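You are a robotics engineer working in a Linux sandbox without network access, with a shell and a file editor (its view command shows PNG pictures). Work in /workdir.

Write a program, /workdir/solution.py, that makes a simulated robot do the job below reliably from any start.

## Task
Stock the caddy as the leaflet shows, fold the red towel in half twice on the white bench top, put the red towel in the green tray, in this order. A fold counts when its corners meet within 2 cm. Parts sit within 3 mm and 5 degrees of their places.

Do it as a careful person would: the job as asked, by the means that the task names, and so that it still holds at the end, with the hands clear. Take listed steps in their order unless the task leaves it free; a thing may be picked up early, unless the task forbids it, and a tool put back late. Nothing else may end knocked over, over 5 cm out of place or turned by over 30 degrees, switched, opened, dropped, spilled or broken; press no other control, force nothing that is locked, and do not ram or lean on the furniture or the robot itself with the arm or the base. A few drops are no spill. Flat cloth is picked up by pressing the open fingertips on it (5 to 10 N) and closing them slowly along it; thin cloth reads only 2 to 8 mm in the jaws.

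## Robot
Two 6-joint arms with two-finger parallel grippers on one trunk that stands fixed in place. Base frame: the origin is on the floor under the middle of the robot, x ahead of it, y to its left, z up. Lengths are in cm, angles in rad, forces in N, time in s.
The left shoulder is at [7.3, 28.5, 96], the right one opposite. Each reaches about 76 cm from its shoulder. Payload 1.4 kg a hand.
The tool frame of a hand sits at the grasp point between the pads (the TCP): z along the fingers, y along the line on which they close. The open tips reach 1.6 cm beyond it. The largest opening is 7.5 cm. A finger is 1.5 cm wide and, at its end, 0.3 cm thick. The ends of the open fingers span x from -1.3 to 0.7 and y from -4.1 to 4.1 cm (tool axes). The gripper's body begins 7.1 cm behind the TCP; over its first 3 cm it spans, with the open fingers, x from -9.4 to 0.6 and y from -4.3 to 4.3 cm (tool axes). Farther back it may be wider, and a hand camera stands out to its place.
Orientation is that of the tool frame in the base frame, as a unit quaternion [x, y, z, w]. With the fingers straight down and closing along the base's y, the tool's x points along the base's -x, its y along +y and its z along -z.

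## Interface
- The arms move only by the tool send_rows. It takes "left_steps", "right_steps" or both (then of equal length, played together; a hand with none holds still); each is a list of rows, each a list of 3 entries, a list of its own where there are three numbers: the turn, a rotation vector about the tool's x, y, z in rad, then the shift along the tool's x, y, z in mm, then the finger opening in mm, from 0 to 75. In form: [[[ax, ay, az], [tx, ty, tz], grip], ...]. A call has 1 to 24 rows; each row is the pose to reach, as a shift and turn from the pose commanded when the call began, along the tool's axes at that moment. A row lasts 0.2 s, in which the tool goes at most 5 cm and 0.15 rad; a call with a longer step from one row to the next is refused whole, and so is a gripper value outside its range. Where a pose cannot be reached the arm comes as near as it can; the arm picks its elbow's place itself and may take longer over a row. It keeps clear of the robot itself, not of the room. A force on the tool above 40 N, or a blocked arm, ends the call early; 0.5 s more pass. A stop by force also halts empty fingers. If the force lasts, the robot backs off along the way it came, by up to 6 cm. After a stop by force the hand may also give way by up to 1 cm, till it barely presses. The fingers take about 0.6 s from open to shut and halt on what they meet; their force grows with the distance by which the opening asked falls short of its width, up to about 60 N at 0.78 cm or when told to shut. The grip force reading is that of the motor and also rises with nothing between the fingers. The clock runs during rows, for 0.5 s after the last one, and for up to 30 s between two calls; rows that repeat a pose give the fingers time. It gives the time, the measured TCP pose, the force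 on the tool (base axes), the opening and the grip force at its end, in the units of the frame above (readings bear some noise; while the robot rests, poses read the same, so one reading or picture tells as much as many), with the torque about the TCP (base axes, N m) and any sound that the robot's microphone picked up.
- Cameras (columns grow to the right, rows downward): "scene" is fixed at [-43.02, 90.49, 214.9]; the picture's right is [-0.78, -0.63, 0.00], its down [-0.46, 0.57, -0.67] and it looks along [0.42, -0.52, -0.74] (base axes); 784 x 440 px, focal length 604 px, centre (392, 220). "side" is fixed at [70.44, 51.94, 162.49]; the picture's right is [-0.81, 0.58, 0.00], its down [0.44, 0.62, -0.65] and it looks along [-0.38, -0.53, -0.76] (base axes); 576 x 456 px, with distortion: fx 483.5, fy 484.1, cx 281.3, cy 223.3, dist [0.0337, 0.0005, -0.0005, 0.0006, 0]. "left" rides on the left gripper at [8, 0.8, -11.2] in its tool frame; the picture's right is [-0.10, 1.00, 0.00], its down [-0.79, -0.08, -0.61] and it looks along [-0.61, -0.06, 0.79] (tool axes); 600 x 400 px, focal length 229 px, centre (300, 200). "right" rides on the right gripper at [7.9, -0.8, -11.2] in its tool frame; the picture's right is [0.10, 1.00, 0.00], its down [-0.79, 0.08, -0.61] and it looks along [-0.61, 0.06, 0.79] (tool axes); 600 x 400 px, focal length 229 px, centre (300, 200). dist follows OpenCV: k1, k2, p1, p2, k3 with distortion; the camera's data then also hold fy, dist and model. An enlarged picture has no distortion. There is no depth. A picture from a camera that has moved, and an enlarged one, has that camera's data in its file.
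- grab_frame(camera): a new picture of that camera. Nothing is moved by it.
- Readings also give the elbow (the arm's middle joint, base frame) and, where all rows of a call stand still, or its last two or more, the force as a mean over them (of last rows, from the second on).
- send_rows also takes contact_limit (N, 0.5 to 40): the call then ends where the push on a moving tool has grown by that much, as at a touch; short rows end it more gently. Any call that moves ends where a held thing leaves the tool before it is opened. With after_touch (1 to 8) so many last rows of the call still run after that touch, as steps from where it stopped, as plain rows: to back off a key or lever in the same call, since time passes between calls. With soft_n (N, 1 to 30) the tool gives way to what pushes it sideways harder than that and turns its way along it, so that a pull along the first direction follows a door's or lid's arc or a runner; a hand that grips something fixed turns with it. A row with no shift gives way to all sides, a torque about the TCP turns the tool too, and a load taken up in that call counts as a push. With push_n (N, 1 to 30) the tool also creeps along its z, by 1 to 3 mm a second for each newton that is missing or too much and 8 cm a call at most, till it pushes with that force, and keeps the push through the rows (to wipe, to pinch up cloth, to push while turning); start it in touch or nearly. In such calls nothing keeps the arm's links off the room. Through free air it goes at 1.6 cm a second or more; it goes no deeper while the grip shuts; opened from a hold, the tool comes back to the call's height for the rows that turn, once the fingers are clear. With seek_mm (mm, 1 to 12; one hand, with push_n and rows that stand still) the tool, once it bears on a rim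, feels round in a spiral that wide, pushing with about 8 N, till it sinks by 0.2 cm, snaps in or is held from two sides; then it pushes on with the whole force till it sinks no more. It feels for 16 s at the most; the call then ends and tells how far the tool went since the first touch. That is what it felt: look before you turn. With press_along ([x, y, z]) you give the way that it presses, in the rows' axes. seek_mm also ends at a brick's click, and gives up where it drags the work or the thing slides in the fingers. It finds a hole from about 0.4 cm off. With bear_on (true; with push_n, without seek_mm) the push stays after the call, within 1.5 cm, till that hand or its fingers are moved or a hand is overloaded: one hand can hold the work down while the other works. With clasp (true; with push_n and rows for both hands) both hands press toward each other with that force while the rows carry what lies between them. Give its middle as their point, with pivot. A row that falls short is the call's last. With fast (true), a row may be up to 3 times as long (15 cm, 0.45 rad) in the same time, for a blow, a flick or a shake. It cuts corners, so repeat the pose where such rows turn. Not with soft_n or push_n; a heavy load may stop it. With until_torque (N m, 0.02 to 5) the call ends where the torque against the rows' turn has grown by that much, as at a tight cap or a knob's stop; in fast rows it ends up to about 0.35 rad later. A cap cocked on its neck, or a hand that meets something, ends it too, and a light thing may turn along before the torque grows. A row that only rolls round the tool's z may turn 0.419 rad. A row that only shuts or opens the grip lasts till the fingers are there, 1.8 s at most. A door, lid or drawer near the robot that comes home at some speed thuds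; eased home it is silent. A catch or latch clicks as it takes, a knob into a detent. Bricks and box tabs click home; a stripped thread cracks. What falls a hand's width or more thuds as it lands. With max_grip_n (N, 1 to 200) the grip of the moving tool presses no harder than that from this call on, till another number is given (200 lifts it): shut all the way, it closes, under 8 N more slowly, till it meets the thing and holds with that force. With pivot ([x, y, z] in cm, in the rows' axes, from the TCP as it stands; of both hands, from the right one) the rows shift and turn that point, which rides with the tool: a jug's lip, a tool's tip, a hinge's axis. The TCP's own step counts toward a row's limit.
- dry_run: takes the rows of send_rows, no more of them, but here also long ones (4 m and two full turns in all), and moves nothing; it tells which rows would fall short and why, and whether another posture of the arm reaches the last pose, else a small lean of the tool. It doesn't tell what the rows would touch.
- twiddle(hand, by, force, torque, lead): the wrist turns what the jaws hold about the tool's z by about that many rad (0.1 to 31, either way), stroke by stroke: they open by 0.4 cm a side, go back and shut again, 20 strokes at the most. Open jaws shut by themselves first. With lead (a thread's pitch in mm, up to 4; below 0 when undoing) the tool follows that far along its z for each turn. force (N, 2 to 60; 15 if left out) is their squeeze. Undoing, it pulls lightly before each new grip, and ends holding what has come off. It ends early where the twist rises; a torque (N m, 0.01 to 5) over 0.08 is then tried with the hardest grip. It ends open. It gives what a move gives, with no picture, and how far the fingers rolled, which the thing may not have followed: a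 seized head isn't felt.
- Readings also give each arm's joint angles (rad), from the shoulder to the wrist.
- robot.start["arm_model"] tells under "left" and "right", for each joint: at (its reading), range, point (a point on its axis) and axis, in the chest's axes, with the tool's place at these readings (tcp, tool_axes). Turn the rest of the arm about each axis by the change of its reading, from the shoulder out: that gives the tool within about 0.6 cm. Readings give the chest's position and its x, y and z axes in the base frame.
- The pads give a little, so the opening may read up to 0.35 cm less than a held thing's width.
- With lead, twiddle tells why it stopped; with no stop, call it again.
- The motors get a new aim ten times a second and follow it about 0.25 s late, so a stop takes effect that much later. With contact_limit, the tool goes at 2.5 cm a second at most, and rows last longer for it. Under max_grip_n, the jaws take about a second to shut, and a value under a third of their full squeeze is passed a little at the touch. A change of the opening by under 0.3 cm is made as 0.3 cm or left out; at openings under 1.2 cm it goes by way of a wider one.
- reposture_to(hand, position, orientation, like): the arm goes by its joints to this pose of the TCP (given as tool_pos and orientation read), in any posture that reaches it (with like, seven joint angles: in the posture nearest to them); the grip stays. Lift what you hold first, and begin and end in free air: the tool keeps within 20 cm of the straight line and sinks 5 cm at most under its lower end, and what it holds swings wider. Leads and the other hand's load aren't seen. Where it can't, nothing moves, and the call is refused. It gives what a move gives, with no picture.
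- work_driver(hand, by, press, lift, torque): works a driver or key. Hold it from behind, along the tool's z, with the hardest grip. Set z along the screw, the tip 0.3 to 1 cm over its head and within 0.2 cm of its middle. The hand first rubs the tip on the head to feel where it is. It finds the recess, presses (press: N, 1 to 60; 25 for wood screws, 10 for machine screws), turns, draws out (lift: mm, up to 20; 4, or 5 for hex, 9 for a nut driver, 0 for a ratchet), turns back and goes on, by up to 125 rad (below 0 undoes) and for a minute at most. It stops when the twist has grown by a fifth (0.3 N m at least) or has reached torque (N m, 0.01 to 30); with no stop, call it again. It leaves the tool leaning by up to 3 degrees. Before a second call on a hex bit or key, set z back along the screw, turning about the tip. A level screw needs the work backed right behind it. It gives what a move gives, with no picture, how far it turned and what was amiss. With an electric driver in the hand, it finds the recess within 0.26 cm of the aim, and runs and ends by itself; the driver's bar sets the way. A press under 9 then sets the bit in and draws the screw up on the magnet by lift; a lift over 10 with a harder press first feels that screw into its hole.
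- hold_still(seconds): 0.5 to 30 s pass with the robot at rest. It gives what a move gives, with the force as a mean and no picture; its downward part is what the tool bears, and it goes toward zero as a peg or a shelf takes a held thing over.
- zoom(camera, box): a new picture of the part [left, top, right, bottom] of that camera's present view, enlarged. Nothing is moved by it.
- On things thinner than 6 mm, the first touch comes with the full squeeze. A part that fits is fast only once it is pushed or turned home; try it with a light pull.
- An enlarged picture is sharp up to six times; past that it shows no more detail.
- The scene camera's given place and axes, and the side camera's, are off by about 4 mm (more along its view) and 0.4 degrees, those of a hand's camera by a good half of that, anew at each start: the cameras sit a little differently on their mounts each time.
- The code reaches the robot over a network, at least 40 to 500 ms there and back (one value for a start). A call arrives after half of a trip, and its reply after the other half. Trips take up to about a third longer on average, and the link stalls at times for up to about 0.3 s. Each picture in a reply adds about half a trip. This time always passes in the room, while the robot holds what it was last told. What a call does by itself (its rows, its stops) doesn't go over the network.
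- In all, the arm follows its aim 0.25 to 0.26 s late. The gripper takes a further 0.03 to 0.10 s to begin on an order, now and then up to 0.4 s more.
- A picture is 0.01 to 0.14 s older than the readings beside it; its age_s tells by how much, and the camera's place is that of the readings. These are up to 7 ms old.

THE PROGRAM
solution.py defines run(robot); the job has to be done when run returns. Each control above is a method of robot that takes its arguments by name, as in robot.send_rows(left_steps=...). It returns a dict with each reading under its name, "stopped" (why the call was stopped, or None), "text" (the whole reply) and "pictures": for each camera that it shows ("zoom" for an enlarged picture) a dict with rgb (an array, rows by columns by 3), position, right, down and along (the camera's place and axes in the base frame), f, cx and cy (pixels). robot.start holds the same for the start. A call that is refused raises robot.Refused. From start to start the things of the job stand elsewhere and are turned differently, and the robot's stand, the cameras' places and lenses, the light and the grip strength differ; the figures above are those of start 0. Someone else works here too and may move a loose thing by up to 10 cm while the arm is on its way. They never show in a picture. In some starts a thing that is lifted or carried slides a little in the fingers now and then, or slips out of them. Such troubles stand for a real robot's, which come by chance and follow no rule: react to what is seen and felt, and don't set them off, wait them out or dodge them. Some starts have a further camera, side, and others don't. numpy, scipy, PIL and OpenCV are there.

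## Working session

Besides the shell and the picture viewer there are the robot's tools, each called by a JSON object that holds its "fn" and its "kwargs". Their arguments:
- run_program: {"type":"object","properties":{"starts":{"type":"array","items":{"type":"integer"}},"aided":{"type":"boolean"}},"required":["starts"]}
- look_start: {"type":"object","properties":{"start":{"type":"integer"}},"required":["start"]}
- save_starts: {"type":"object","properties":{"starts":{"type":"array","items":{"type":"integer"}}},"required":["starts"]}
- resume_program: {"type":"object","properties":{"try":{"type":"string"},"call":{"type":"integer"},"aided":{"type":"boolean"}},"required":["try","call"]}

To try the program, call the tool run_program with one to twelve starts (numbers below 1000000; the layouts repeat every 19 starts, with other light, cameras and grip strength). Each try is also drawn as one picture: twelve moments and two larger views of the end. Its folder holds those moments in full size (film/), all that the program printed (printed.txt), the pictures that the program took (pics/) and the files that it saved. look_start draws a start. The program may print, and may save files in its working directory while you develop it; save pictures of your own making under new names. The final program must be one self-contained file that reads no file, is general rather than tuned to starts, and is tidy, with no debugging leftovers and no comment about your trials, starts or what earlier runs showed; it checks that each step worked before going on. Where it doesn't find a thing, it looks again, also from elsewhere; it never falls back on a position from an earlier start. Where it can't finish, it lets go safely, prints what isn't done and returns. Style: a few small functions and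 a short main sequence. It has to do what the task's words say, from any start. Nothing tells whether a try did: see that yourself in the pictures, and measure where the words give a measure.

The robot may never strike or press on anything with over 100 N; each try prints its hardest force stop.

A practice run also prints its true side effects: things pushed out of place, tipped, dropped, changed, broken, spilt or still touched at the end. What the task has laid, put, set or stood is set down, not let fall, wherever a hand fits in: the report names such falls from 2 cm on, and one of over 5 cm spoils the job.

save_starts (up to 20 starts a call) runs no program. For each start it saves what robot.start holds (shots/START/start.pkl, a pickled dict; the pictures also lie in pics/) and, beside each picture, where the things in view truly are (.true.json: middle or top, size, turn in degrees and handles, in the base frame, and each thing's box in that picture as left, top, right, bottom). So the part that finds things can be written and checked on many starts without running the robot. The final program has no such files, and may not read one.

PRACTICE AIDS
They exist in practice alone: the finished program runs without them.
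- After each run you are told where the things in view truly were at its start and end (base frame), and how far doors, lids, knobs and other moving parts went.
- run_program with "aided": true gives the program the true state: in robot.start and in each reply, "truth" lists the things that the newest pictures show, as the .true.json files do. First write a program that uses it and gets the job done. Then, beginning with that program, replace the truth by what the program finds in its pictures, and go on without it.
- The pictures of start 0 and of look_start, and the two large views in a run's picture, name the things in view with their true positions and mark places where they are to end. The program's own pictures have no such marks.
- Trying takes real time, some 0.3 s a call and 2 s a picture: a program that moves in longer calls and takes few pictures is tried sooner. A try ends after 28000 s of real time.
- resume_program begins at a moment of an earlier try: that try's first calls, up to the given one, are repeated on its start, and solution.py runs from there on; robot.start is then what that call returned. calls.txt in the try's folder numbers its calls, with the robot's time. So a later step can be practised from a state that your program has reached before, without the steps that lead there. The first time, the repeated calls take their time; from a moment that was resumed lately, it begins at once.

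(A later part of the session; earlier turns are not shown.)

{"fn": "run_program", "kwargs": {"starts": [94,78,58,62,67,68,70,73,74,83,76,84], "aided": true}}

```text
start 94: the program ran to its end; ended at 591 s after 487 calls; force stops 0; side effects: none; picture: runs/015_start94/film.png
truly, at the start (base frame, cm): signal horn middle [35.5, -13.9, 80.2], turned 36.0 degrees; sun lotion bottle middle [28.3, -29.0, 80.0], turned -43.0 degrees; sting spray can middle [19.9, -27.6, 79.4], turned 101.0 degrees; lesson wax block middle [21.9, -47.6, 76.7], turned -13.0 degrees; lesson wax block middle [39.0, -49.3, 76.7], turned -134.0 degrees; face zinc stick middle [25.2, -20.4, 77.5], turned 116.0 degrees; face zinc stick middle [23.0, -56.3, 77.5], turned -60.0 degrees; face zinc stick middle [28.0, -41.5, 77.5], turned 35.0 degrees; face zinc stick middle [21.7, -15.3, 77.5], turned 23.0 degrees; red towel middle [34.1, 9.0, 75.9], its own corners [[22.1, 9.0, 74.3], [36.6, 13.9, 74.3], [48.4, 10.4, 76.9], [27.1, -5.4, 74.3]], 34% lying open; white bench top top [51.6, 7.0, 74.0], turned -90.0 degrees; green tray top [34.6, 43.0, 74.4], turned -90.0 degrees; lesson caddy middle [43.1, -30.5, 75.5], turned -90.0 degrees; leaflet middle [69.6, -17.5, 87.3], turned -102.0 degrees
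truly, at the end (base frame, cm): signal horn middle [49.1, -23.6, 81.0], turned 67.0 degrees; sun lotion bottle middle [49.1, -30.4, 80.8], turned -53.0 degrees; sting spray can middle [49.2, -37.4, 80.2], turned 52.0 degrees; lesson wax block middle [42.9, -25.4, 77.5], turned -90.0 degrees; lesson wax block middle [42.8, -35.4, 77.5], turned 90.0 degrees; face zinc stick middle [37.0, -22.3, 78.3], turned 107.0 degrees; face zinc stick middle [37.1, -27.7, 78.3], turned 90.0 degrees; face zinc stick middle [37.2, -33.1, 78.3], turned 135.0 degrees; face zinc stick middle [37.1, -38.5, 78.3], turned -27.0 degrees; red towel middle [34.2, 7.6, 75.9], its own corners [[22.0, 9.1, 74.3], [36.6, 13.9, 74.3], [49.7, 7.4, 76.1], [28.1, -11.9, 74.3]], 39% lying open; white bench top top [51.6, 7.0, 74.0], turned -90.0 degrees; green tray top [34.6, 43.0, 74.4], turned -90.0 degrees; lesson caddy middle [43.1, -30.5, 75.5], turned -90.0 degrees; green tray middle [34.6, 43.0, 76.0], turned -90.0 degrees; leaflet middle [69.6, -17.5, 87.3], turned -102.0 degrees

start 78: the program ran to its end; ended at 240 s after 153 calls; force stops 0; side effects: kit wax grey is still touched; picture: runs/015_start78/film.png
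truly, at the start (base frame, cm): signal horn middle [48.0, -41.0, 80.2], turned -2.0 degrees; sun lotion bottle middle [49.1, -34.8, 80.0], turned -102.0 degrees; sting spray can middle [47.1, -13.6, 79.4], turned 85.0 degrees; lesson wax block middle [39.2, -48.1, 76.7], turned -73.0 degrees; lesson wax block middle [39.2, -31.9, 76.7], turned -6.0 degrees; face zinc stick middle [62.1, -49.0, 77.5], turned -98.0 degrees; face zinc stick middle [55.6, -39.8, 77.5], turned -78.0 degrees; face zinc stick middle [45.9, -5.2, 77.5], turned 143.0 degrees; face zinc stick middle [49.4, -23.3, 77.5], turned 12.0 degrees; red towel middle [55.2, 14.5, 75.9], its own corners [[46.8, 23.9, 74.3], [59.9, 18.4, 74.3], [68.4, 6.9, 76.8], [41.1, 3.7, 74.3]], 37% lying open; white bench top top [71.6, 12.0, 74.0], turned -90.0 degrees; green tray top [54.6, 48.0, 74.4], turned -90.0 degrees
truly, at the end (base frame, cm): signal horn middle [69.0, -18.6, 81.0], turned -12.0 degrees; sun lotion bottle middle [69.2, -25.4, 80.8], turned -53.0 degrees; sting spray can middle [69.2, -32.4, 80.2], turned 64.0 degrees; lesson wax block middle [39.2, -48.1, 76.7], turned -73.0 degrees; lesson wax block middle [62.2, -30.8, 81.5], turned -121.0 degrees; face zinc stick middle [62.1, -49.0, 77.5], turned -98.0 degrees; face zinc stick middle [55.6, -39.8, 77.5], turned -78.0 degrees; face zinc stick middle [45.9, -5.2, 77.5], turned 143.0 degrees; face zinc stick middle [49.4, -23.3, 77.5], turned 12.0 degrees; red towel middle [55.2, 14.5, 75.9], its own corners [[46.8, 23.9, 74.3], [59.9, 18.4, 74.3], [68.4, 6.9, 76.8], [41.1, 3.7, 74.3]], 37% lying open; white bench top top [71.6, 12.0, 74.0], turned -90.0 degrees; green tray top [54.6, 48.0, 74.4], turned -90.0 degrees; lesson caddy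 middle [63.1, -25.5, 75.5], turned -90.0 degrees; leaflet middle [87.8, -25.3, 87.3], turned -96.0 degrees; green tray middle [54.6, 48.0, 76.0], turned -90.0 degrees

start 58: the program ran to its end; ended at 489 s after 443 calls; force stops 0; side effects: none; picture: runs/015_start58/film.png
truly, at the start (base frame, cm): signal horn middle [31.9, -45.5, 80.2], turned -39.0 degrees; sun lotion bottle middle [21.0, -13.1, 80.0], turned 42.0 degrees; sting spray can middle [34.0, -18.1, 79.4], turned -81.0 degrees; lesson wax block middle [27.1, -26.3, 76.7], turned 146.0 degrees; lesson wax block middle [41.7, -40.7, 76.7], turned 179.0 degrees; face zinc stick middle [33.5, -11.1, 77.5], turned -97.0 degrees; face zinc stick middle [28.3, -39.0, 77.5], turned -172.0 degrees; face zinc stick middle [27.7, -13.0, 77.5], turned -64.0 degrees; face zinc stick middle [35.7, -31.1, 77.5], turned -92.0 degrees; red towel middle [42.1, 13.9, 75.9], its own corners [[30.0, 15.1, 74.3], [43.8, 19.6, 74.3], [55.7, 18.1, 77.5], [38.6, -2.9, 74.3]], 35% lying open; white bench top top [56.6, 12.0, 74.0], turned -90.0 degrees; green tray top [39.6, 48.0, 74.4], turned -90.0 degrees; lesson caddy middle [48.1, -25.5, 75.5], turned -90.0 degrees
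truly, at the end (base frame, cm): signal horn middle [54.2, -18.6, 81.0], turned 51.0 degrees; sun lotion bottle middle [54.0, -25.5, 80.8], turned 41.0 degrees; sting spray can middle [54.2, -32.6, 80.2], turned -101.0 degrees; lesson wax block middle [47.8, -20.5, 77.5], turned -90.0 degrees; lesson wax block middle [48.0, -30.4, 77.5], turned 90.0 degrees; face zinc stick middle [42.2, -17.4, 78.3], turned -87.0 degrees; face zinc stick middle [42.2, -22.9, 78.3], turned -62.0 degrees; face zinc stick middle [42.0, -28.3, 78.3], turned -64.0 degrees; face zinc stick middle [42.2, -33.5, 78.3], turned -102.0 degrees; red towel middle [42.8, 11.8, 75.8], its own corners [[30.0, 15.1, 74.3], [43.8, 19.6, 74.3], [59.2, 13.4, 74.3], [41.1, -9.9, 74.7]], 41% lying open; white bench top top [56.6, 12.0, 74.0], turned -90.0 degrees; green tray top [39.6, 48.0, 74.4], turned -90.0 degrees; lesson caddy middle [48.1, -25.5, 75.5], turned -90.0 degrees; green tray middle [39.6, 48.0, 76.0], turned -90.0 degrees; leaflet middle [77.9, -18.1, 87.3], turned -80.0 degrees

start 62: the program ran to its end; ended at 532 s after 360 calls; force stops 0; side effects: none; picture: runs/015_start62/film.png
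truly, at the start (base frame, cm): signal horn middle [38.7, -37.9, 80.2], turned -164.0 degrees; sun lotion bottle middle [38.5, -25.9, 80.0], turned 5.0 degrees; sting spray can middle [44.7, -14.1, 79.4], turned 69.0 degrees; lesson wax block middle [30.8, -43.3, 76.7], turned 36.0 degrees; lesson wax block middle [35.2, -52.4, 76.7], turned 139.0 degrees; face zinc stick middle [49.6, -49.6, 77.5], turned -108.0 degrees; face zinc stick middle [33.3, -15.6, 77.5], turned -74.0 degrees; face zinc stick middle [27.7, -24.2, 77.5], turned 27.0 degrees; face zinc stick middle [32.7, -25.5, 77.5], turned 79.0 degrees; red towel middle [43.8, 1.0, 75.9], its own corners [[32.8, 6.3, 74.3], [47.3, 5.9, 74.3], [58.4, -0.4, 76.7], [34.2, -13.5, 74.3]], 35% lying open; white bench top top [61.6, 7.0, 74.0], turned -90.0 degrees; green tray top [44.6, 43.0, 74.4], turned -90.0 degrees; lesson caddy middle [53.1, -30.5, 75.5], turned -90.0 degrees
truly, at the end (base frame, cm): signal horn middle [59.2, -23.6, 81.0], turned -94.0 degrees; sun lotion bottle middle [59.0, -30.4, 80.8], turned -6.0 degrees; sting spray can middle [59.2, -37.4, 80.2], turned 39.0 degrees; lesson wax block middle [52.8, -25.4, 77.5], turned -90.0 degrees; lesson wax block middle [53.0, -35.4, 77.5], turned 90.0 degrees; face zinc stick middle [47.0, -22.5, 78.3], turned -28.0 degrees; face zinc stick middle [47.0, -27.7, 78.3], turned -54.0 degrees; face zinc stick middle [47.1, -33.3, 78.3], turned 27.0 degrees; face zinc stick middle [47.2, -38.5, 78.3], turned 59.0 degrees; red towel middle [44.4, 43.5, 75.8], its own corners [[33.8, 47.5, 74.7], [33.4, 47.9, 75.2], [32.4, 49.1, 75.4], [34.1, 49.2, 76.7]], 26% lying open; white bench top top [61.6, 7.0, 74.0], turned -90.0 degrees; green tray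 top [44.6, 43.0, 74.4], turned -90.0 degrees; green tray middle [44.6, 43.0, 76.0], turned -90.0 degrees; lesson caddy middle [53.1, -30.5, 75.5], turned -90.0 degrees

start 67: the program ran to its end; ended at 619 s after 434 calls; force stops 0; side effects: none; picture: runs/015_start67/film.png
truly, at the start (base frame, cm): signal horn middle [28.8, -60.0, 80.2], turned 28.0 degrees; sun lotion bottle middle [52.1, -59.4, 80.0], turned -19.0 degrees; sting spray can middle [50.1, -20.1, 79.4], turned 22.0 degrees; lesson wax block middle [38.3, -58.1, 76.7], turned 125.0 degrees; lesson wax block middle [40.2, -19.9, 76.7], turned -178.0 degrees; face zinc stick middle [39.7, -37.2, 77.5], turned -103.0 degrees; face zinc stick middle [30.4, -12.8, 77.5], turned 3.0 degrees; face zinc stick middle [37.6, -25.9, 77.5], turned 154.0 degrees; face zinc stick middle [29.7, -37.1, 77.5], turned -138.0 degrees; red towel middle [44.1, 6.2, 75.9], its own corners [[32.1, 8.4, 74.3], [46.2, 11.6, 74.3], [58.4, 8.9, 76.7], [38.8, -9.6, 74.3]], 34% lying open; white bench top top [61.6, 2.0, 74.0], turned -90.0 degrees; green tray top [44.6, 38.0, 74.4], turned -90.0 degrees; lesson caddy middle [53.1, -35.5, 75.5], turned -90.0 degrees
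truly, at the end (base frame, cm): signal horn middle [59.2, -28.5, 81.0], turned 49.0 degrees; sun lotion bottle middle [59.2, -35.4, 80.8], turned -9.0 degrees; sting spray can middle [59.2, -42.4, 80.2], turned 2.0 degrees; lesson wax block middle [52.8, -30.6, 77.5], turned 90.0 degrees; lesson wax block middle [52.9, -40.4, 77.5], turned 90.0 degrees; face zinc stick middle [47.2, -27.5, 78.3], turned -43.0 degrees; face zinc stick middle [47.0, -32.8, 78.3], turned 23.0 degrees; face zinc stick middle [47.2, -38.1, 78.3], turned 74.0 degrees; face zinc stick middle [47.1, -43.7, 78.3], turned -128.0 degrees; red towel middle [60.6, 14.3, 76.2], its own corners [[54.7, 15.6, 77.3], [60.5, 21.7, 74.9], [63.4, 1.7, 74.3], [55.9, -0.6, 74.3]], 23% lying open; white bench top top [61.6, 2.0, 74.0], turned -90.0 degrees; green tray top [44.6, 38.0, 74.4], turned -90.0 degrees; green tray middle [44.6, 38.0, 76.0], turned -90.0 degrees; leaflet middle [78.7, -29.3, 87.3], turned -78.0 degrees; lesson caddy middle [53.1, -35.5, 75.5], turned -90.0 degrees

start 68: the program ran to its end; ended at 607 s after 354 calls; force stops 0; side effects: sand towel is still touched; picture: runs/015_start68/film.png
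truly, at the start (base frame, cm): signal horn middle [51.3, -61.4, 80.2], turned 124.0 degrees; sun lotion bottle middle [44.9, -54.1, 80.0], turned -95.0 degrees; sting spray can middle [38.9, -37.5, 79.4], turned -65.0 degrees; lesson wax block middle [30.8, -56.2, 76.7], turned 23.0 degrees; lesson wax block middle [31.0, -40.0, 76.7], turned 87.0 degrees; face zinc stick middle [31.1, -29.6, 77.5], turned 55.0 degrees; face zinc stick middle [37.1, -17.5, 77.5], turned -105.0 degrees; face zinc stick middle [35.8, -45.1, 77.5], turned -19.0 degrees; face zinc stick middle [33.7, -10.9, 77.5], turned 12.0 degrees; red towel middle [45.1, 5.7, 75.9], its own corners [[33.2, 9.0, 74.3], [47.9, 10.5, 74.3], [59.9, 5.8, 76.2], [37.1, -9.3, 74.3]], 35% lying open; white bench top top [61.6, 2.0, 74.0], turned -90.0 degrees; green tray top [44.6, 38.0, 74.4], turned -90.0 degrees; lesson caddy middle [53.1, -35.5, 75.5], turned -90.0 degrees
truly, at the end (base frame, cm): signal horn middle [59.2, -28.4, 81.0], turned 151.0 degrees; sun lotion bottle middle [59.2, -35.4, 80.8], turned -75.0 degrees; sting spray can middle [59.2, -42.5, 80.2], turned -65.0 degrees; lesson wax block middle [53.0, -30.4, 77.5], turned -90.0 degrees; lesson wax block middle [52.8, -40.4, 77.5], turned -91.0 degrees; face zinc stick middle [47.2, -27.4, 78.3], turned 105.0 degrees; face zinc stick middle [47.2, -32.7, 78.3], turned -76.0 degrees; face zinc stick middle [47.0, -38.1, 78.3], turned -60.0 degrees; face zinc stick middle [47.1, -43.5, 78.3], turned -47.0 degrees; red towel middle [41.3, -11.8, 88.0], its own corners [[44.3, -10.7, 95.0], [45.1, -9.6, 96.2], [43.7, -9.9, 100.6], [43.6, -10.7, 99.4]], 10% lying open; white bench top top [61.6, 2.0, 74.0], turned -90.0 degrees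; green tray top [44.6, 38.0, 74.4], turned -90.0 degrees; lesson caddy middle [53.1, -35.5, 75.5], turned -90.0 degrees

start 70: the program ran to its end; ended at 639 s after 404 calls; force stops 0; side effects: none; picture: runs/015_start70/film.png
truly, at the start (base frame, cm): signal horn middle [28.4, -21.9, 80.2], turned 80.0 degrees; sun lotion bottle middle [40.6, -50.0, 80.0], turned 112.0 degrees; sting spray can middle [23.3, -49.1, 79.4], turned 105.0 degrees; lesson wax block middle [32.1, -54.2, 76.7], turned -138.0 degrees; lesson wax block middle [33.5, -30.5, 76.7], turned -112.0 degrees; face zinc stick middle [34.5, -19.9, 77.5], turned -171.0 degrees; face zinc stick middle [34.4, -43.9, 77.5], turned -170.0 degrees; face zinc stick middle [49.9, -11.2, 77.5], turned 149.0 degrees; face zinc stick middle [33.0, -13.4, 77.5], turned -106.0 degrees; red towel middle [43.4, 8.2, 75.9], its own corners [[35.5, 17.6, 74.3], [48.5, 12.0, 74.4], [56.2, 0.2, 77.5], [28.7, -2.1, 74.3]], 37% lying open; white bench top top [56.6, 7.0, 74.0], turned -90.0 degrees; green tray top [39.6, 43.0, 74.4], turned -90.0 degrees; lesson caddy middle [48.1, -30.5, 75.5], turned -90.0 degrees
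truly, at the end (base frame, cm): signal horn middle [54.1, -23.4, 81.0], turned 100.0 degrees; sun lotion bottle middle [54.2, -30.5, 80.8], turned 130.0 degrees; sting spray can middle [54.0, -37.4, 80.2], turned 177.0 degrees; lesson wax block middle [48.0, -25.6, 77.5], turned 90.0 degrees; lesson wax block middle [47.9, -35.4, 77.5], turned 90.0 degrees; face zinc stick middle [42.2, -22.4, 78.3], turned -141.0 degrees; face zinc stick middle [42.2, -27.9, 78.3], turned -89.0 degrees; face zinc stick middle [42.2, -33.2, 78.3], turned 180.0 degrees; face zinc stick middle [42.2, -38.5, 78.3], turned -146.0 degrees; red towel middle [39.6, 43.2, 75.9], its own corners [[29.3, 47.6, 74.7], [29.1, 48.3, 75.1], [27.9, 49.3, 75.6], [29.7, 49.6, 76.4]], 26% lying open; white bench top top [56.6, 7.0, 74.0], turned -90.0 degrees; green tray top [39.6, 43.0, 74.4], turned -90.0 degrees; green tray middle [39.6, 43.0, 76.0], turned -90.0 degrees; lesson caddy middle [48.1, -30.5, 75.5], turned -90.0 degrees

start 73: the program ran to its end; ended at 666 s after 401 calls; force stops 0; side effects: none; picture: runs/015_start73/film.png
truly, at the start (base frame, cm): signal horn middle [51.3, -45.5, 80.2], turned 0.0 degrees; sun lotion bottle middle [32.7, -38.0, 80.0], turned -171.0 degrees; sting spray can middle [26.2, -16.4, 79.4], turned 91.0 degrees; lesson wax block middle [27.7, -54.2, 76.7], turned 116.0 degrees; lesson wax block middle [43.6, -16.1, 76.7], turned -176.0 degrees; face zinc stick middle [27.1, -33.9, 77.5], turned -180.0 degrees; face zinc stick middle [35.8, -52.7, 77.5], turned -111.0 degrees; face zinc stick middle [41.2, -47.2, 77.5], turned -166.0 degrees; face zinc stick middle [33.7, -16.4, 77.5], turned 13.0 degrees; red towel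 middle [36.2, 9.1, 75.9], its own corners [[24.1, 11.3, 74.3], [38.2, 14.6, 74.3], [50.6, 11.7, 76.8], [30.8, -6.9, 74.3]], 35% lying open; white bench top top [56.6, 7.0, 74.0], turned -90.0 degrees; green tray top [39.6, 43.0, 74.4], turned -90.0 degrees; lesson caddy middle [48.1, -30.5, 75.5], turned -90.0 degrees
truly, at the end (base frame, cm): signal horn middle [54.2, -23.6, 81.0], turned 81.0 degrees; sun lotion bottle middle [54.1, -30.4, 80.8], turned -159.0 degrees; sting spray can middle [54.1, -37.4, 80.2], turned 21.0 degrees; lesson wax block middle [48.0, -25.5, 77.5], turned -90.0 degrees; lesson wax block middle [47.8, -35.4, 77.5], turned 90.0 degrees; face zinc stick middle [42.2, -22.5, 78.3], turned -80.0 degrees; face zinc stick middle [42.2, -27.9, 78.3], turned -21.0 degrees; face zinc stick middle [42.1, -33.2, 78.3], turned -86.0 degrees; face zinc stick middle [42.2, -38.5, 78.3], turned -27.0 degrees; red towel middle [34.0, 7.4, 74.6], its own corners [[19.5, 26.2, 74.3], [42.1, 19.1, 74.3], [50.9, -10.3, 74.3], [22.2, -14.3, 74.3]], 86% lying open; white bench top top [56.6, 7.0, 74.0], turned -90.0 degrees; green tray top [39.6, 43.0, 74.4], turned -90.0 degrees; green tray middle [39.6, 43.0, 76.0], turned -90.0 degrees; lesson caddy middle [48.1, -30.5, 75.5], turned -90.0 degrees

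start 74: the program ran to its end; ended at 561 s after 366 calls; force stops 0; side effects: none; picture: runs/015_start74/film.png
truly, at the start (base frame, cm): signal horn middle [35.2, -17.7, 80.2], turned -174.0 degrees; sun lotion bottle middle [38.5, -33.1, 80.0], turned 54.0 degrees; sting spray can middle [29.7, -41.1, 79.4], turned 66.0 degrees; lesson wax block middle [31.2, -61.4, 76.7], turned -56.0 degrees; lesson wax block middle [38.1, -50.7, 76.7], turned -170.0 degrees; face zinc stick middle [31.3, -31.1, 77.5], turned 13.0 degrees; face zinc stick middle [38.9, -59.4, 77.5], turned -51.0 degrees; face zinc stick middle [41.7, -17.2, 77.5], turned -68.0 degrees; face zinc stick middle [29.2, -18.4, 77.5], turned 169.0 degrees; red towel middle [43.0, -0.4, 76.0], its own corners [[32.6, 4.9, 74.3], [47.3, 4.3, 74.3], [57.7, -2.6, 75.5], [33.1, -12.4, 74.3]], 34% lying open; white bench top top [61.6, 2.0, 74.0], turned -90.0 degrees; green tray top [44.6, 38.0, 74.4], turned -90.0 degrees; lesson caddy middle [53.1, -35.5, 75.5], turned -90.0 degrees
truly, at the end (base frame, cm): signal horn middle [59.0, -28.6, 81.0], turned -133.0 degrees; sun lotion bottle middle [59.1, -35.4, 80.8], turned 53.0 degrees; sting spray can middle [59.2, -42.5, 80.2], turned 96.0 degrees; lesson wax block middle [53.0, -30.4, 77.5], turned -90.0 degrees; lesson wax block middle [53.0, -40.4, 77.5], turned 90.0 degrees; face zinc stick middle [47.0, -27.5, 78.3], turned 62.0 degrees; face zinc stick middle [47.1, -32.8, 78.3], turned 29.0 degrees; face zinc stick middle [47.1, -38.1, 78.3], turned -158.0 degrees; face zinc stick middle [47.0, -43.5, 78.3], turned 108.0 degrees; red towel middle [42.7, -1.7, 76.0], its own corners [[32.6, 4.9, 74.3],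 [47.3, 4.3, 74.4], [57.9, -5.7, 74.6], [32.4, -19.4, 74.3]], 37% lying open; white bench top top [61.6, 2.0, 74.0], turned -90.0 degrees; green tray top [44.6, 38.0, 74.4], turned -90.0 degrees; lesson caddy middle [53.1, -35.5, 75.5], turned -90.0 degrees; green tray middle [44.6, 38.0, 76.0], turned -90.0 degrees

start 83: the program ran to its end; ended at 528 s after 351 calls; force stops 0; side effects: none; picture: runs/015_start83/film.png
truly, at the start (base frame, cm): signal horn middle [27.5, -32.1, 80.2], turned -81.0 degrees; sun lotion bottle middle [25.0, -56.0, 80.0], turned 168.0 degrees; sting spray can middle [32.9, -12.6, 79.4], turned 54.0 degrees; lesson wax block middle [43.5, -47.1, 76.7], turned 180.0 degrees; lesson wax block middle [29.0, -45.0, 76.7], turned -90.0 degrees; face zinc stick middle [38.2, -56.7, 77.5], turned -64.0 degrees; face zinc stick middle [42.7, -10.5, 77.5], turned 8.0 degrees; face zinc stick middle [32.9, -36.6, 77.5], turned -6.0 degrees; face zinc stick middle [34.0, -31.4, 77.5], turned -72.0 degrees; red towel middle [37.6, 8.1, 75.9], its own corners [[25.4, 10.2, 74.3], [39.4, 13.6, 74.3], [51.8, 11.1, 76.9], [32.7, -7.9, 74.3]], 35% lying open; white bench top top [56.6, 7.0, 74.0], turned -90.0 degrees; green tray top [39.6, 43.0, 74.4], turned -90.0 degrees; lesson caddy middle [48.1, -30.5, 75.5], turned -90.0 degrees
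truly, at the end (base frame, cm): signal horn middle [54.0, -23.6, 81.0], turned -61.0 degrees; sun lotion bottle middle [54.2, -30.4, 80.8], turned -101.0 degrees; sting spray can middle [54.2, -37.6, 80.2], turned 14.0 degrees; lesson wax block middle [47.9, -25.6, 77.5], turned -90.0 degrees; lesson wax block middle [47.9, -35.4, 77.5], turned -90.0 degrees; face zinc stick middle [42.2, -22.4, 78.3], turned 87.0 degrees; face zinc stick middle [42.1, -27.7, 78.3], turned 28.0 degrees; face zinc stick middle [42.0, -33.1, 78.3], turned 55.0 degrees; face zinc stick middle [42.1, -38.6, 78.3], turned -122.0 degrees; red towel middle [39.8, 44.0, 75.8], its own corners [[28.9, 46.5, 74.7], [28.7, 48.5, 74.7], [27.7, 49.5, 75.2], [29.8, 49.7, 75.8]], 27% lying open; white bench top top [56.6, 7.0, 74.0], turned -90.0 degrees; green tray top [39.6, 43.0, 74.4], turned -90.0 degrees; green tray middle [39.6, 43.0, 76.0], turned -90.0 degrees; lesson caddy middle [48.1, -30.5, 75.5], turned -90.0 degrees

start 76: the program ran to its end; ended at 696 s after 451 calls; force stops 0; side effects: none; picture: runs/015_start76/film.png
truly, at the start (base frame, cm): signal horn middle [30.0, -32.8, 80.2], turned 179.0 degrees; sun lotion bottle middle [25.6, -50.3, 80.0], turned -160.0 degrees; sting spray can middle [26.9, -41.4, 79.4], turned -7.0 degrees; lesson wax block middle [27.7, -61.5, 76.7], turned -65.0 degrees; lesson wax block middle [34.0, -41.8, 76.7], turned 98.0 degrees; face zinc stick middle [46.4, -61.5, 77.5], turned 45.0 degrees; face zinc stick middle [42.3, -55.6, 77.5], turned -101.0 degrees; face zinc stick middle [32.7, -23.3, 77.5], turned 30.0 degrees; face zinc stick middle [28.1, -11.9, 77.5], turned -30.0 degrees; red towel middle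 [45.8, -2.7, 75.9], its own corners [[34.5, 2.8, 74.3], [49.3, 1.8, 74.3], [60.0, -5.6, 77.5], [35.0, -15.9, 74.3]], 35% lying open; white bench top top [56.6, -3.0, 74.0], turned -90.0 degrees; green tray top [39.6, 33.0, 74.4], turned -90.0 degrees; lesson caddy middle [48.1, -40.5, 75.5], turned -90.0 degrees; green tray middle [39.6, 33.0, 76.0], turned -90.0 degrees
truly, at the end (base frame, cm): signal horn middle [54.0, -33.4, 81.0], turned -110.0 degrees; sun lotion bottle middle [54.0, -40.4, 80.8], turned -130.0 degrees; sting spray can middle [54.0, -47.4, 80.2], turned 44.0 degrees; lesson wax block middle [47.8, -35.4, 77.5], turned -90.0 degrees; lesson wax block middle [47.9, -45.4, 77.5], turned 91.0 degrees; face zinc stick middle [42.0, -32.3, 78.3], turned 145.0 degrees; face zinc stick middle [42.2, -37.9, 78.3], turned -140.0 degrees; face zinc stick middle [42.2, -43.3, 78.3], turned -49.0 degrees; face zinc stick middle [42.2, -48.7, 78.3], turned -100.0 degrees; red towel middle [50.3, -0.3, 75.3], its own corners [[50.9, 20.1, 74.3], [51.7, 19.7, 74.5], [52.6, -20.9, 74.3], [51.1, -20.6, 74.3]], 29% lying open; white bench top top [56.6, -3.0, 74.0], turned -90.0 degrees; green tray top [44.2, 31.0, 74.4], turned -86.0 degrees; leaflet middle [72.3, -30.8, 87.3], turned -93.0 degrees; green tray middle [44.2, 31.0, 76.0], turned -86.0 degrees; lesson caddy middle [48.1, -40.5, 75.5], turned -90.0 degrees

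start 84: the program ran to its end; ended at 346 s after 195 calls; force stops 0; side effects: kit wax teal is still touched; picture: runs/015_start84/film.png
truly, at the start (base frame, cm): signal horn middle [29.0, -46.8, 80.2], turned -169.0 degrees; sun lotion bottle middle [36.5, -45.5, 80.0], turned 46.0 degrees; sting spray can middle [38.5, -36.2, 79.4], turned -96.0 degrees; lesson wax block middle [36.0, -61.1, 76.7], turned 97.0 degrees; lesson wax block middle [56.3, -54.5, 76.7], turned -160.0 degrees; face zinc stick middle [38.1, -23.6, 77.5], turned -130.0 degrees; face zinc stick middle [29.3, -53.4, 77.5], turned 11.0 degrees; face zinc stick middle [30.0, -27.1, 77.5], turned 126.0 degrees; face zinc stick middle [31.9, -14.2, 77.5], turned -94.0 degrees; red towel middle [50.1, -4.2, 75.9], its own corners [[38.0, -3.3, 74.3], [52.2, 0.7, 74.3], [64.5, -1.6, 76.3], [44.7, -19.4, 74.3]], 34% lying open; white bench top top [61.6, 2.0, 74.0], turned -90.0 degrees; green tray top [44.6, 38.0, 74.4], turned -90.0 degrees
truly, at the end (base frame, cm): signal horn middle [59.2, -28.5, 81.0], turned -57.0 degrees; sun lotion bottle middle [59.2, -35.4, 80.8], turned 67.0 degrees; sting spray can middle [59.0, -42.5, 80.2], turned -96.0 degrees; lesson wax block middle [54.3, -30.3, 82.5], turned -67.0 degrees; lesson wax block middle [53.0, -40.5, 77.5], turned 90.0 degrees; face zinc stick middle [38.1, -23.6, 77.5], turned -130.0 degrees; face zinc stick middle [29.3, -53.4, 77.5], turned 11.0 degrees; face zinc stick middle [30.0, -27.1, 77.5], turned 126.0 degrees; face zinc stick middle [31.9, -14.2, 77.5], turned -94.0 degrees; red towel middle [50.1, -4.2, 75.9], its own corners [[38.0, -3.3, 74.3], [52.2, 0.7, 74.3], [64.5, -1.6, 76.3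], [44.7, -19.4, 74.3]], 34% lying open; white bench top top [61.6, 2.0, 74.0], turned -90.0 degrees; green tray top [44.6, 38.0, 74.4], turned -90.0 degrees; lesson caddy middle [53.1, -35.5, 75.5], turned -90.0 degrees; leaflet middle [81.1, -39.1, 87.3], turned -84.0 degrees; green tray middle [44.6, 38.0, 76.0], turned -90.0 degrees
```

```bash
cd /workdir; ls runs | tail -14; for s in 94 78 58 62 67 68 70 73 74 83 76 84; do echo "== $s"; grep -A14 Traceback runs/015_start$s/log.txt | tail -8 | cut -c1-200; grep -E "FAIL" runs/015_start$s/log.txt | cut -c1-200; done
```

```text
014_start72
014_start75
015_start58
015_start62
015_start67
015_start68
015_start70
015_start73
015_start74
015_start76
015_start78
015_start83
015_start84
015_start94
== 94
[591 864 p106] Traceback (most recent call last):
  File "solution.py", line 1779, in run
    rig.extra=dict(off=rig.off);rig.tag='site';site=Site(rig);rig.tag='start';rig.say('DONE',lay_in_tray(rig,site,fold_towel(rig,site)))
                                                                                                                  ~~~~~~~~~~^^^^^^^^^^
  File "solution.py", line 1593, in fold_towel
    raise Failed("the towel is not folded")
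<run_path>.Failed: the towel is not folded

[413 621 p71] FAIL spread the towel's corner is not where it was
[430 644 p75] FAIL spread the fingers hold no cloth
[445 663 p78] FAIL spread the towel's corner is not where it was
[462 686 p82] FAIL spread the fingers hold no cloth
[482 709 p86] FAIL spread the fingers hold no cloth
[503 734 p90] FAIL spread the fingers hold no cloth
[524 762 p94] FAIL spread the fingers hold no cloth
[544 792 p98] FAIL spread the fingers hold no cloth
[565 822 p102] FAIL spread the fingers hold no cloth
[585 857 p106] FAIL spread the fingers hold no cloth
== 78
  File "solution.py", line 1673, in g
    r=f(*a,**k)
  File "solution.py", line 1279, in find_tray
    return search(rig, "tray", 3.5, ["left"], [(45, 40), (35, 55), (58, 25), (35, 15)])
  File "solution.py", line 1271, in search
    raise Failed(f"the {colour} is not to be seen")
<run_path>.Failed: the tray is not to be seen

[240 315 p39] FAILED [ 62. -31.  87.] is out of the right hand's reach
== 58
[489 705 p103] Traceback (most recent call last):
  File "solution.py", line 1779, in run
    rig.extra=dict(off=rig.off);rig.tag='site';site=Site(rig);rig.tag='start';rig.say('DONE',lay_in_tray(rig,site,fold_towel(rig,site)))
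                                                                                                                  ~~~~~~~~~~^^^^^^^^^^
  File "solution.py", line 1593, in fold_towel
    raise Failed("the towel is not folded")
<run_path>.Failed: the towel is not folded

[411 593 p75] FAIL spread the towel's corner is not where it was
[419 604 p79] FAIL spread the towel's corner is not where it was
[429 618 p82] FAIL spread the towel's corner is not where it was
[437 630 p85] FAIL spread the towel's corner is not where it was
[445 643 p88] FAIL spread the towel's corner is not where it was
[453 654 p91] FAIL spread the towel's corner is not where it was
[462 666 p94] FAIL spread the towel's corner is not where it was
[470 679 p97] FAIL spread the towel's corner is not where it was
[478 690 p100] FAIL spread the towel's corner is not where it was
[486 703 p103] FAIL spread the towel's corner is not where it was
== 62
== 67
[619 1136 p103] Traceback (most recent call last):
  File "solution.py", line 1779, in run
    rig.extra=dict(off=rig.off);rig.tag='site';site=Site(rig);rig.tag='start';rig.say('DONE',lay_in_tray(rig,site,fold_towel(rig,site)))
                                                                                                                  ~~~~~~~~~~^^^^^^^^^^
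  File "solution.py", line 1593, in fold_towel
    raise Failed("the towel is not folded")
<run_path>.Failed: the towel is not folded

[482 820 p77] FAIL spread the held thing has slipped out
[512 932 p82] FAIL spread the towel's corner is not where it was
[527 954 p85] FAIL spread the towel's corner is not where it was
[543 983 p88] FAIL spread the towel's corner is not where it was
[557 1011 p91] FAIL spread the towel's corner is not where it was
[572 1040 p94] FAIL spread the towel's corner is not where it was
[589 1077 p97] FAIL spread the towel's corner is not where it was
[603 1107 p100] FAIL spread the towel's corner is not where it was
[617 1131 p103] FAIL spread the towel's corner is not where it was
== 68
  File "solution.py", line 1613, in lay_in_tray
    carry(rig, [over((x, y - 1), 5, 0, -10), over((x, y - 6), 12, 0, -5), over((x, y - 11), 25, 0, 0)], 8)
    ~~~~~^^^^^^^^^^^^^^^^^^^^^^^^^^^^^^^^^^^^^^^^^^^^^^^^^^^^^^^^^^^^^^^^^^^^^^^^^^^^^^^^^^^^^^^^^^^^^^^^^
  File "solution.py", line 1673, in g
    r=f(*a,**k)
  File "solution.py", line 1335, in carry
    raise Failed(stopped)
<run_path>.Failed: the way is blocked
[606 1072 p89] FAIL lay_in_tray the way is blocked
== 70
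== 73
[666 1010 p120] Traceback (most recent call last):
  File "solution.py", line 1779, in run
    rig.extra=dict(off=rig.off);rig.tag='site';site=Site(rig);rig.tag='start';rig.say('DONE',lay_in_tray(rig,site,fold_towel(rig,site)))
                                                                                                                  ~~~~~~~~~~^^^^^^^^^^
  File "solution.py", line 1593, in fold_towel
    raise Failed("the towel is not folded")
<run_path>.Failed: the towel is not folded

[484 659 p70] FAIL spread the fingers hold no cloth
[552 837 p78] FAIL spread [21. 26.] is out of the left hand's reach
[567 861 p84] FAIL spread [21. 26.] is out of the left hand's reach
[583 884 p90] FAIL spread [21. 25.] is out of the left hand's reach
[599 907 p96] FAIL spread [21. 25.] is out of the left hand's reach
[614 934 p102] FAIL spread [21. 25.] is out of the left hand's reach
[630 959 p108] FAIL spread [21. 26.] is out of the left hand's reach
[646 981 p114] FAIL spread [21. 25.] is out of the left hand's reach
[662 1005 p120] FAIL spread [21. 25.] is out of the left hand's reach
== 74
[560 738 p96] Traceback (most recent call last):
  File "solution.py", line 1779, in run
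    rig.extra=dict(off=rig.off);rig.tag='site';site=Site(rig);rig.tag='start';rig.say('DONE',lay_in_tray(rig,site,fold_towel(rig,site)))
                                                                                                                  ~~~~~~~~~~^^^^^^^^^^
  File "solution.py", line 1593, in fold_towel
    raise Failed("the towel is not folded")
<run_path>.Failed: the towel is not folded

[466 624 p69] FAIL spread the towel's corner is not where it was
[476 636 p72] FAIL spread the towel's corner is not where it was
[485 648 p75] FAIL spread the towel's corner is not where it was
[496 660 p78] FAIL spread the towel's corner is not where it was
[505 671 p81] FAIL spread the towel's corner is not where it was
[515 683 p84] FAIL spread the towel's corner is not where it was
[527 698 p87] FAIL spread the towel's corner is not where it was
[537 709 p90] FAIL spread the towel's corner is not where it was
[547 722 p93] FAIL spread the towel's corner is not where it was
[557 735 p96] FAIL spread the towel's corner is not where it was
== 83
== 76
[695 1355 p108] Traceback (most recent call last):
  File "solution.py", line 1779, in run
    rig.extra=dict(off=rig.off);rig.tag='site';site=Site(rig);rig.tag='start';rig.say('DONE',lay_in_tray(rig,site,fold_towel(rig,site)))
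                                                                                                                  ~~~~~~~~~~^^^^^^^^^^
  File "solution.py", line 1593, in fold_towel
    raise Failed("the towel is not folded")
<run_path>.Failed: the towel is not folded

[445 711 p74] FAIL fold_open the way is blocked
[483 787 p80] FAIL spread the fingers hold no cloth
[514 884 p84] FAIL spread the fingers hold no cloth
[544 978 p88] FAIL spread the fingers hold no cloth
[572 1041 p92] FAIL spread the fingers hold no cloth
[598 1118 p96] FAIL spread the fingers hold no cloth
[630 1194 p100] FAIL spread the fingers hold no cloth
[658 1239 p104] FAIL spread the fingers hold no cloth
[689 1340 p108] FAIL spread the fingers hold no cloth
== 84
  File "solution.py", line 1673, in g
    r=f(*a,**k)
  File "solution.py", line 1279, in find_tray
    return search(rig, "tray", 3.5, ["left"], [(45, 40), (35, 55), (58, 25), (35, 15)])
  File "solution.py", line 1271, in search
    raise Failed(f"the {colour} is not to be seen")
<run_path>.Failed: the tray is not to be seen

[345 471 p53] FAILED [ 53. -30.  87.] is out of the right hand's reach
```

```bash
cd /workdir; wc -l src/*; cat dev/e9.py
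```

```text
  159 src/a_geometry.py
  214 src/b_vision.py
  185 src/c_rig.py
  180 src/d_items.py
  114 src/e_survey.py
   60 src/f_plan.py
  256 src/g_stock.py
  124 src/h_patch.py
  127 src/i_cloth.py
  205 src/j_towel.py
 1624 total
def tcorn(rig):
    t=[t for t in rig.now.get('truth') or [] if t['name']=='red towel']
    if t: rig.tw=t[0]
    return apply(rig.off,rig.tw['own_corners']) if hasattr(rig,'tw') else np.zeros((4,3))
def spread_of(C): return max(norm((a-b)[:2]) for a in C for b in C)
def rel(C): return ' '.join('(%.1f %.1f %.1f)'%(*(c-C.mean(0))[:2],c[2]-74) for c in C)
def report(rig,tag):
    C=tcorn(rig);rig.say(tag,'w',rig.width('left'),rig.width('right'),' | '.join(' '.join('%.1f'%v for v in c) for c in C),getattr(rig,'tw',{}).get('lies_open'),getattr(rig,'tw',{}).get('top_z'),'tips',*[tips(rig,h).round(1) for h in SIDE if rig.opening[h]<7.4]);return C
def stage(fn):
    f=globals()[fn]
    def g(rig,*a,**k):
        rig.tag=fn;rig.say('>',fn)
        try: r=f(rig,*a,**k)
        except Failed as e: rig.say('FAIL',fn,e);raise
        C=report(rig,'<'+fn);rig.tag='after '+fn
        if fn=='fold_open': rig.say('F1',LEAN[0],(C[1]-C[0]).round(1),(C[2]-C[3]).round(1))
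        if fn=='fold_strip': rig.say('F2 %.1f'%spread_of(C),rig.var['rel'],rel(C),'dT',(C[2:].mean(0)-C[:2].mean(0))[:2]);zooms(rig,C,'zoom2')
        if fn=='lay_in_tray': rig.say('END %.1f'%spread_of(C),r,rel(C),'K',C.mean(0)[:2]-rig.trayc);zooms(rig,C,'zoom3')
        return r
    globals()[fn]=g
def zooms(rig,C,tag):
    m=np.r_[C.mean(0)[:2],75];rig.tag=tag
    for turn,tilt,z in ((0,8,92),(-25,35,88)):
        try: travel(rig,{'right':parked('right'),'left':viewpoint('left',m,turn,tilt,z)});rig.look('left',grid(m[0]+np.array([-6,6]),m[1]+np.array([-6,6]),[75]).reshape(-1,3))
        except Failed: pass
for fn in ('spread','fold_open','fold_strip','lay_in_tray'): stage(fn)
def _ft(r,rig,middle):
    C=tcorn(rig);rig.say('SEE area %.0f'%r.area,r.size,'yaw %.1f'%r.yaw,r.middle,r.whole,'flat',lies_flat(r),'far',*[r.far_corner(s)[0]-C[k,:2] for s,k in((1,1),(-1,2))])
wrap('find_towel',None,_ft)
wrap('find_tray',None,lambda r,rig:rig.say('TRAY',r.middle-rig.trayc,r.size,round(r.yaw,1),r.whole))
wrap('bench_edge',_tag('edge'),lambda r,rig,y:rig.say('EDGE',round(r,1),round(rig.B[0]-37.5,1)))
wrap('side_by_side',None,lambda r,rig,sp:rig.say('SBS',*[np.r_[v[0],v[1:]].round(1) for v in (r or {}).values()]))
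def _pb(rig,spots,*a):
    C=report(rig,'  prepinch')
    if rig.tag=='spread': rig.say('  aim',*[(int(k),v[0]-C[k,:2]) for v in spots.values() for k in [norm(C[:,:2]-v[0],axis=1).argmin()]])
    else: rig.say('  aim',*[round(float((spots[h][0]-C[k,:2])@unit(np.array([1,-1])*(C[1]-C[2])[[1,0]])),2) for h,k in(('left',1),('right',2))])
wrap('pinch',_pb,lambda r,rig,*a:report(rig,'  pinched'))
wrap('nip',lambda rig,hand,edge,inward,*a:rig.say('  nip',edge,inward,'rel',edge-tcorn(rig)[:,:2][2]),lambda r,rig,*a:report(rig,'  nipped'))
def _cb(r,rig,stages,speed):
    if speed!=5 and speed!=15: report(rig,'  carried')
    if rig.tag=='fold_open' and speed==8: [rig.look(h) for h in SIDE]
wrap('carry',None,_cb)
def side_zoom(rig):
    if 'side' in rig.lenses: p=tips(rig,'right');rig.look('side',grid(p[0]+np.array([-10,8]),p[1]+np.array([-18,8]),[74,80]).reshape(-1,3))
    rig.look('right')
def lay_end(rig,end,inward,target):
    k=rig.var['rel'];C=tcorn(rig);e2,i2=target();rig.say('  target',end-C[1,:2],inward,e2-C[1,:2],i2)
    def to(d,z,l,v=4): carry(rig,[{'right':holding('right',end+d*inward,z,0,l,3)}],v)
    if k=='pin':
        to(5.0,3,8,6);to(5.0,.2,8);side_zoom(rig);T=rig.read('right');W=[1.5,2.5,3.5,4.5,5.5,6.5,7.5,7.5]
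        rig.send({'right':[T]+[shifted(T,[*(-inward*(w-.8)/2),.07*(w-.8)]) for w in W]},W);report(rig,'  opened');side_zoom(rig)
        rig.move({'right':[within_reach('right',shifted(rig.at('right'),UP*6))]},5);rise(rig,['right']);return
    if k=='back': to(2.3,2.8,-30)
    to(3.8,2.5,-30);side_zoom(rig);unhand(rig,'right',-inward)
ASIDES=('inj',None,0,.25,-.25,0)
_ti=tip_in;_op=over_pocket
def over_pocket(rig,held,aim,z): return shifted(_op(rig,held,aim,z),[*rig.inj,0]) if getattr(rig,'inj',None) is not None else _op(rig,held,aim,z)
def tip_in(rig,held,aim,aside,others):
    if aside=='inj':
        a,b=np.random.choice([-.35,-.2,0,.2,.35]),np.random.choice([-.25,0,.25]);h=heading(-aim[:,0]);rig.inj=a*ray(h+90)+b*ray(h);_ti(rig,held,aim,0,others);rig.inj=None;rig.how='inj %.2f %.2f'%(a,b)
    else: _ti(rig,held,aim,aside,others)
def run(robot):
    rig=Rig(robot);s=layout(robot);rig.var=dict(rel=['plain','pin','back'][ST.index(s)%3 if s in ST else 0]);LEAN[0]=[30,45,58][(ST.index(s)//3+ST.index(s))%3]
    try:
        rig.tag='find';find_caddy(rig);rig.tag='cal';calibrate(rig)
        rig.off=rig.caddy()@inv(standing(np.add(TAB[s]['B'],[-8.5,-37.5]),0,77));rig.say('layout',s,rig.var,rig.off[:2,3])
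        rig.B=apply(rig.off,[*TAB[s]['B'],74])[:2];rig.trayc=rig.B+[-17,36]
        try: stock_caddy(rig);rig.say('STOCKED')
        except Failed as e: rig.say('FAILED',e)
        rig.extra=dict(off=rig.off);rig.tag='site';site=Site(rig);rig.tag='start';rig.say('DONE',lay_in_tray(rig,site,fold_towel(rig,site)))
    except Exception: rig.say(traceback.format_exc())
ST=[18,2,1,5,10,11,13,16,17,7,0,8]
```

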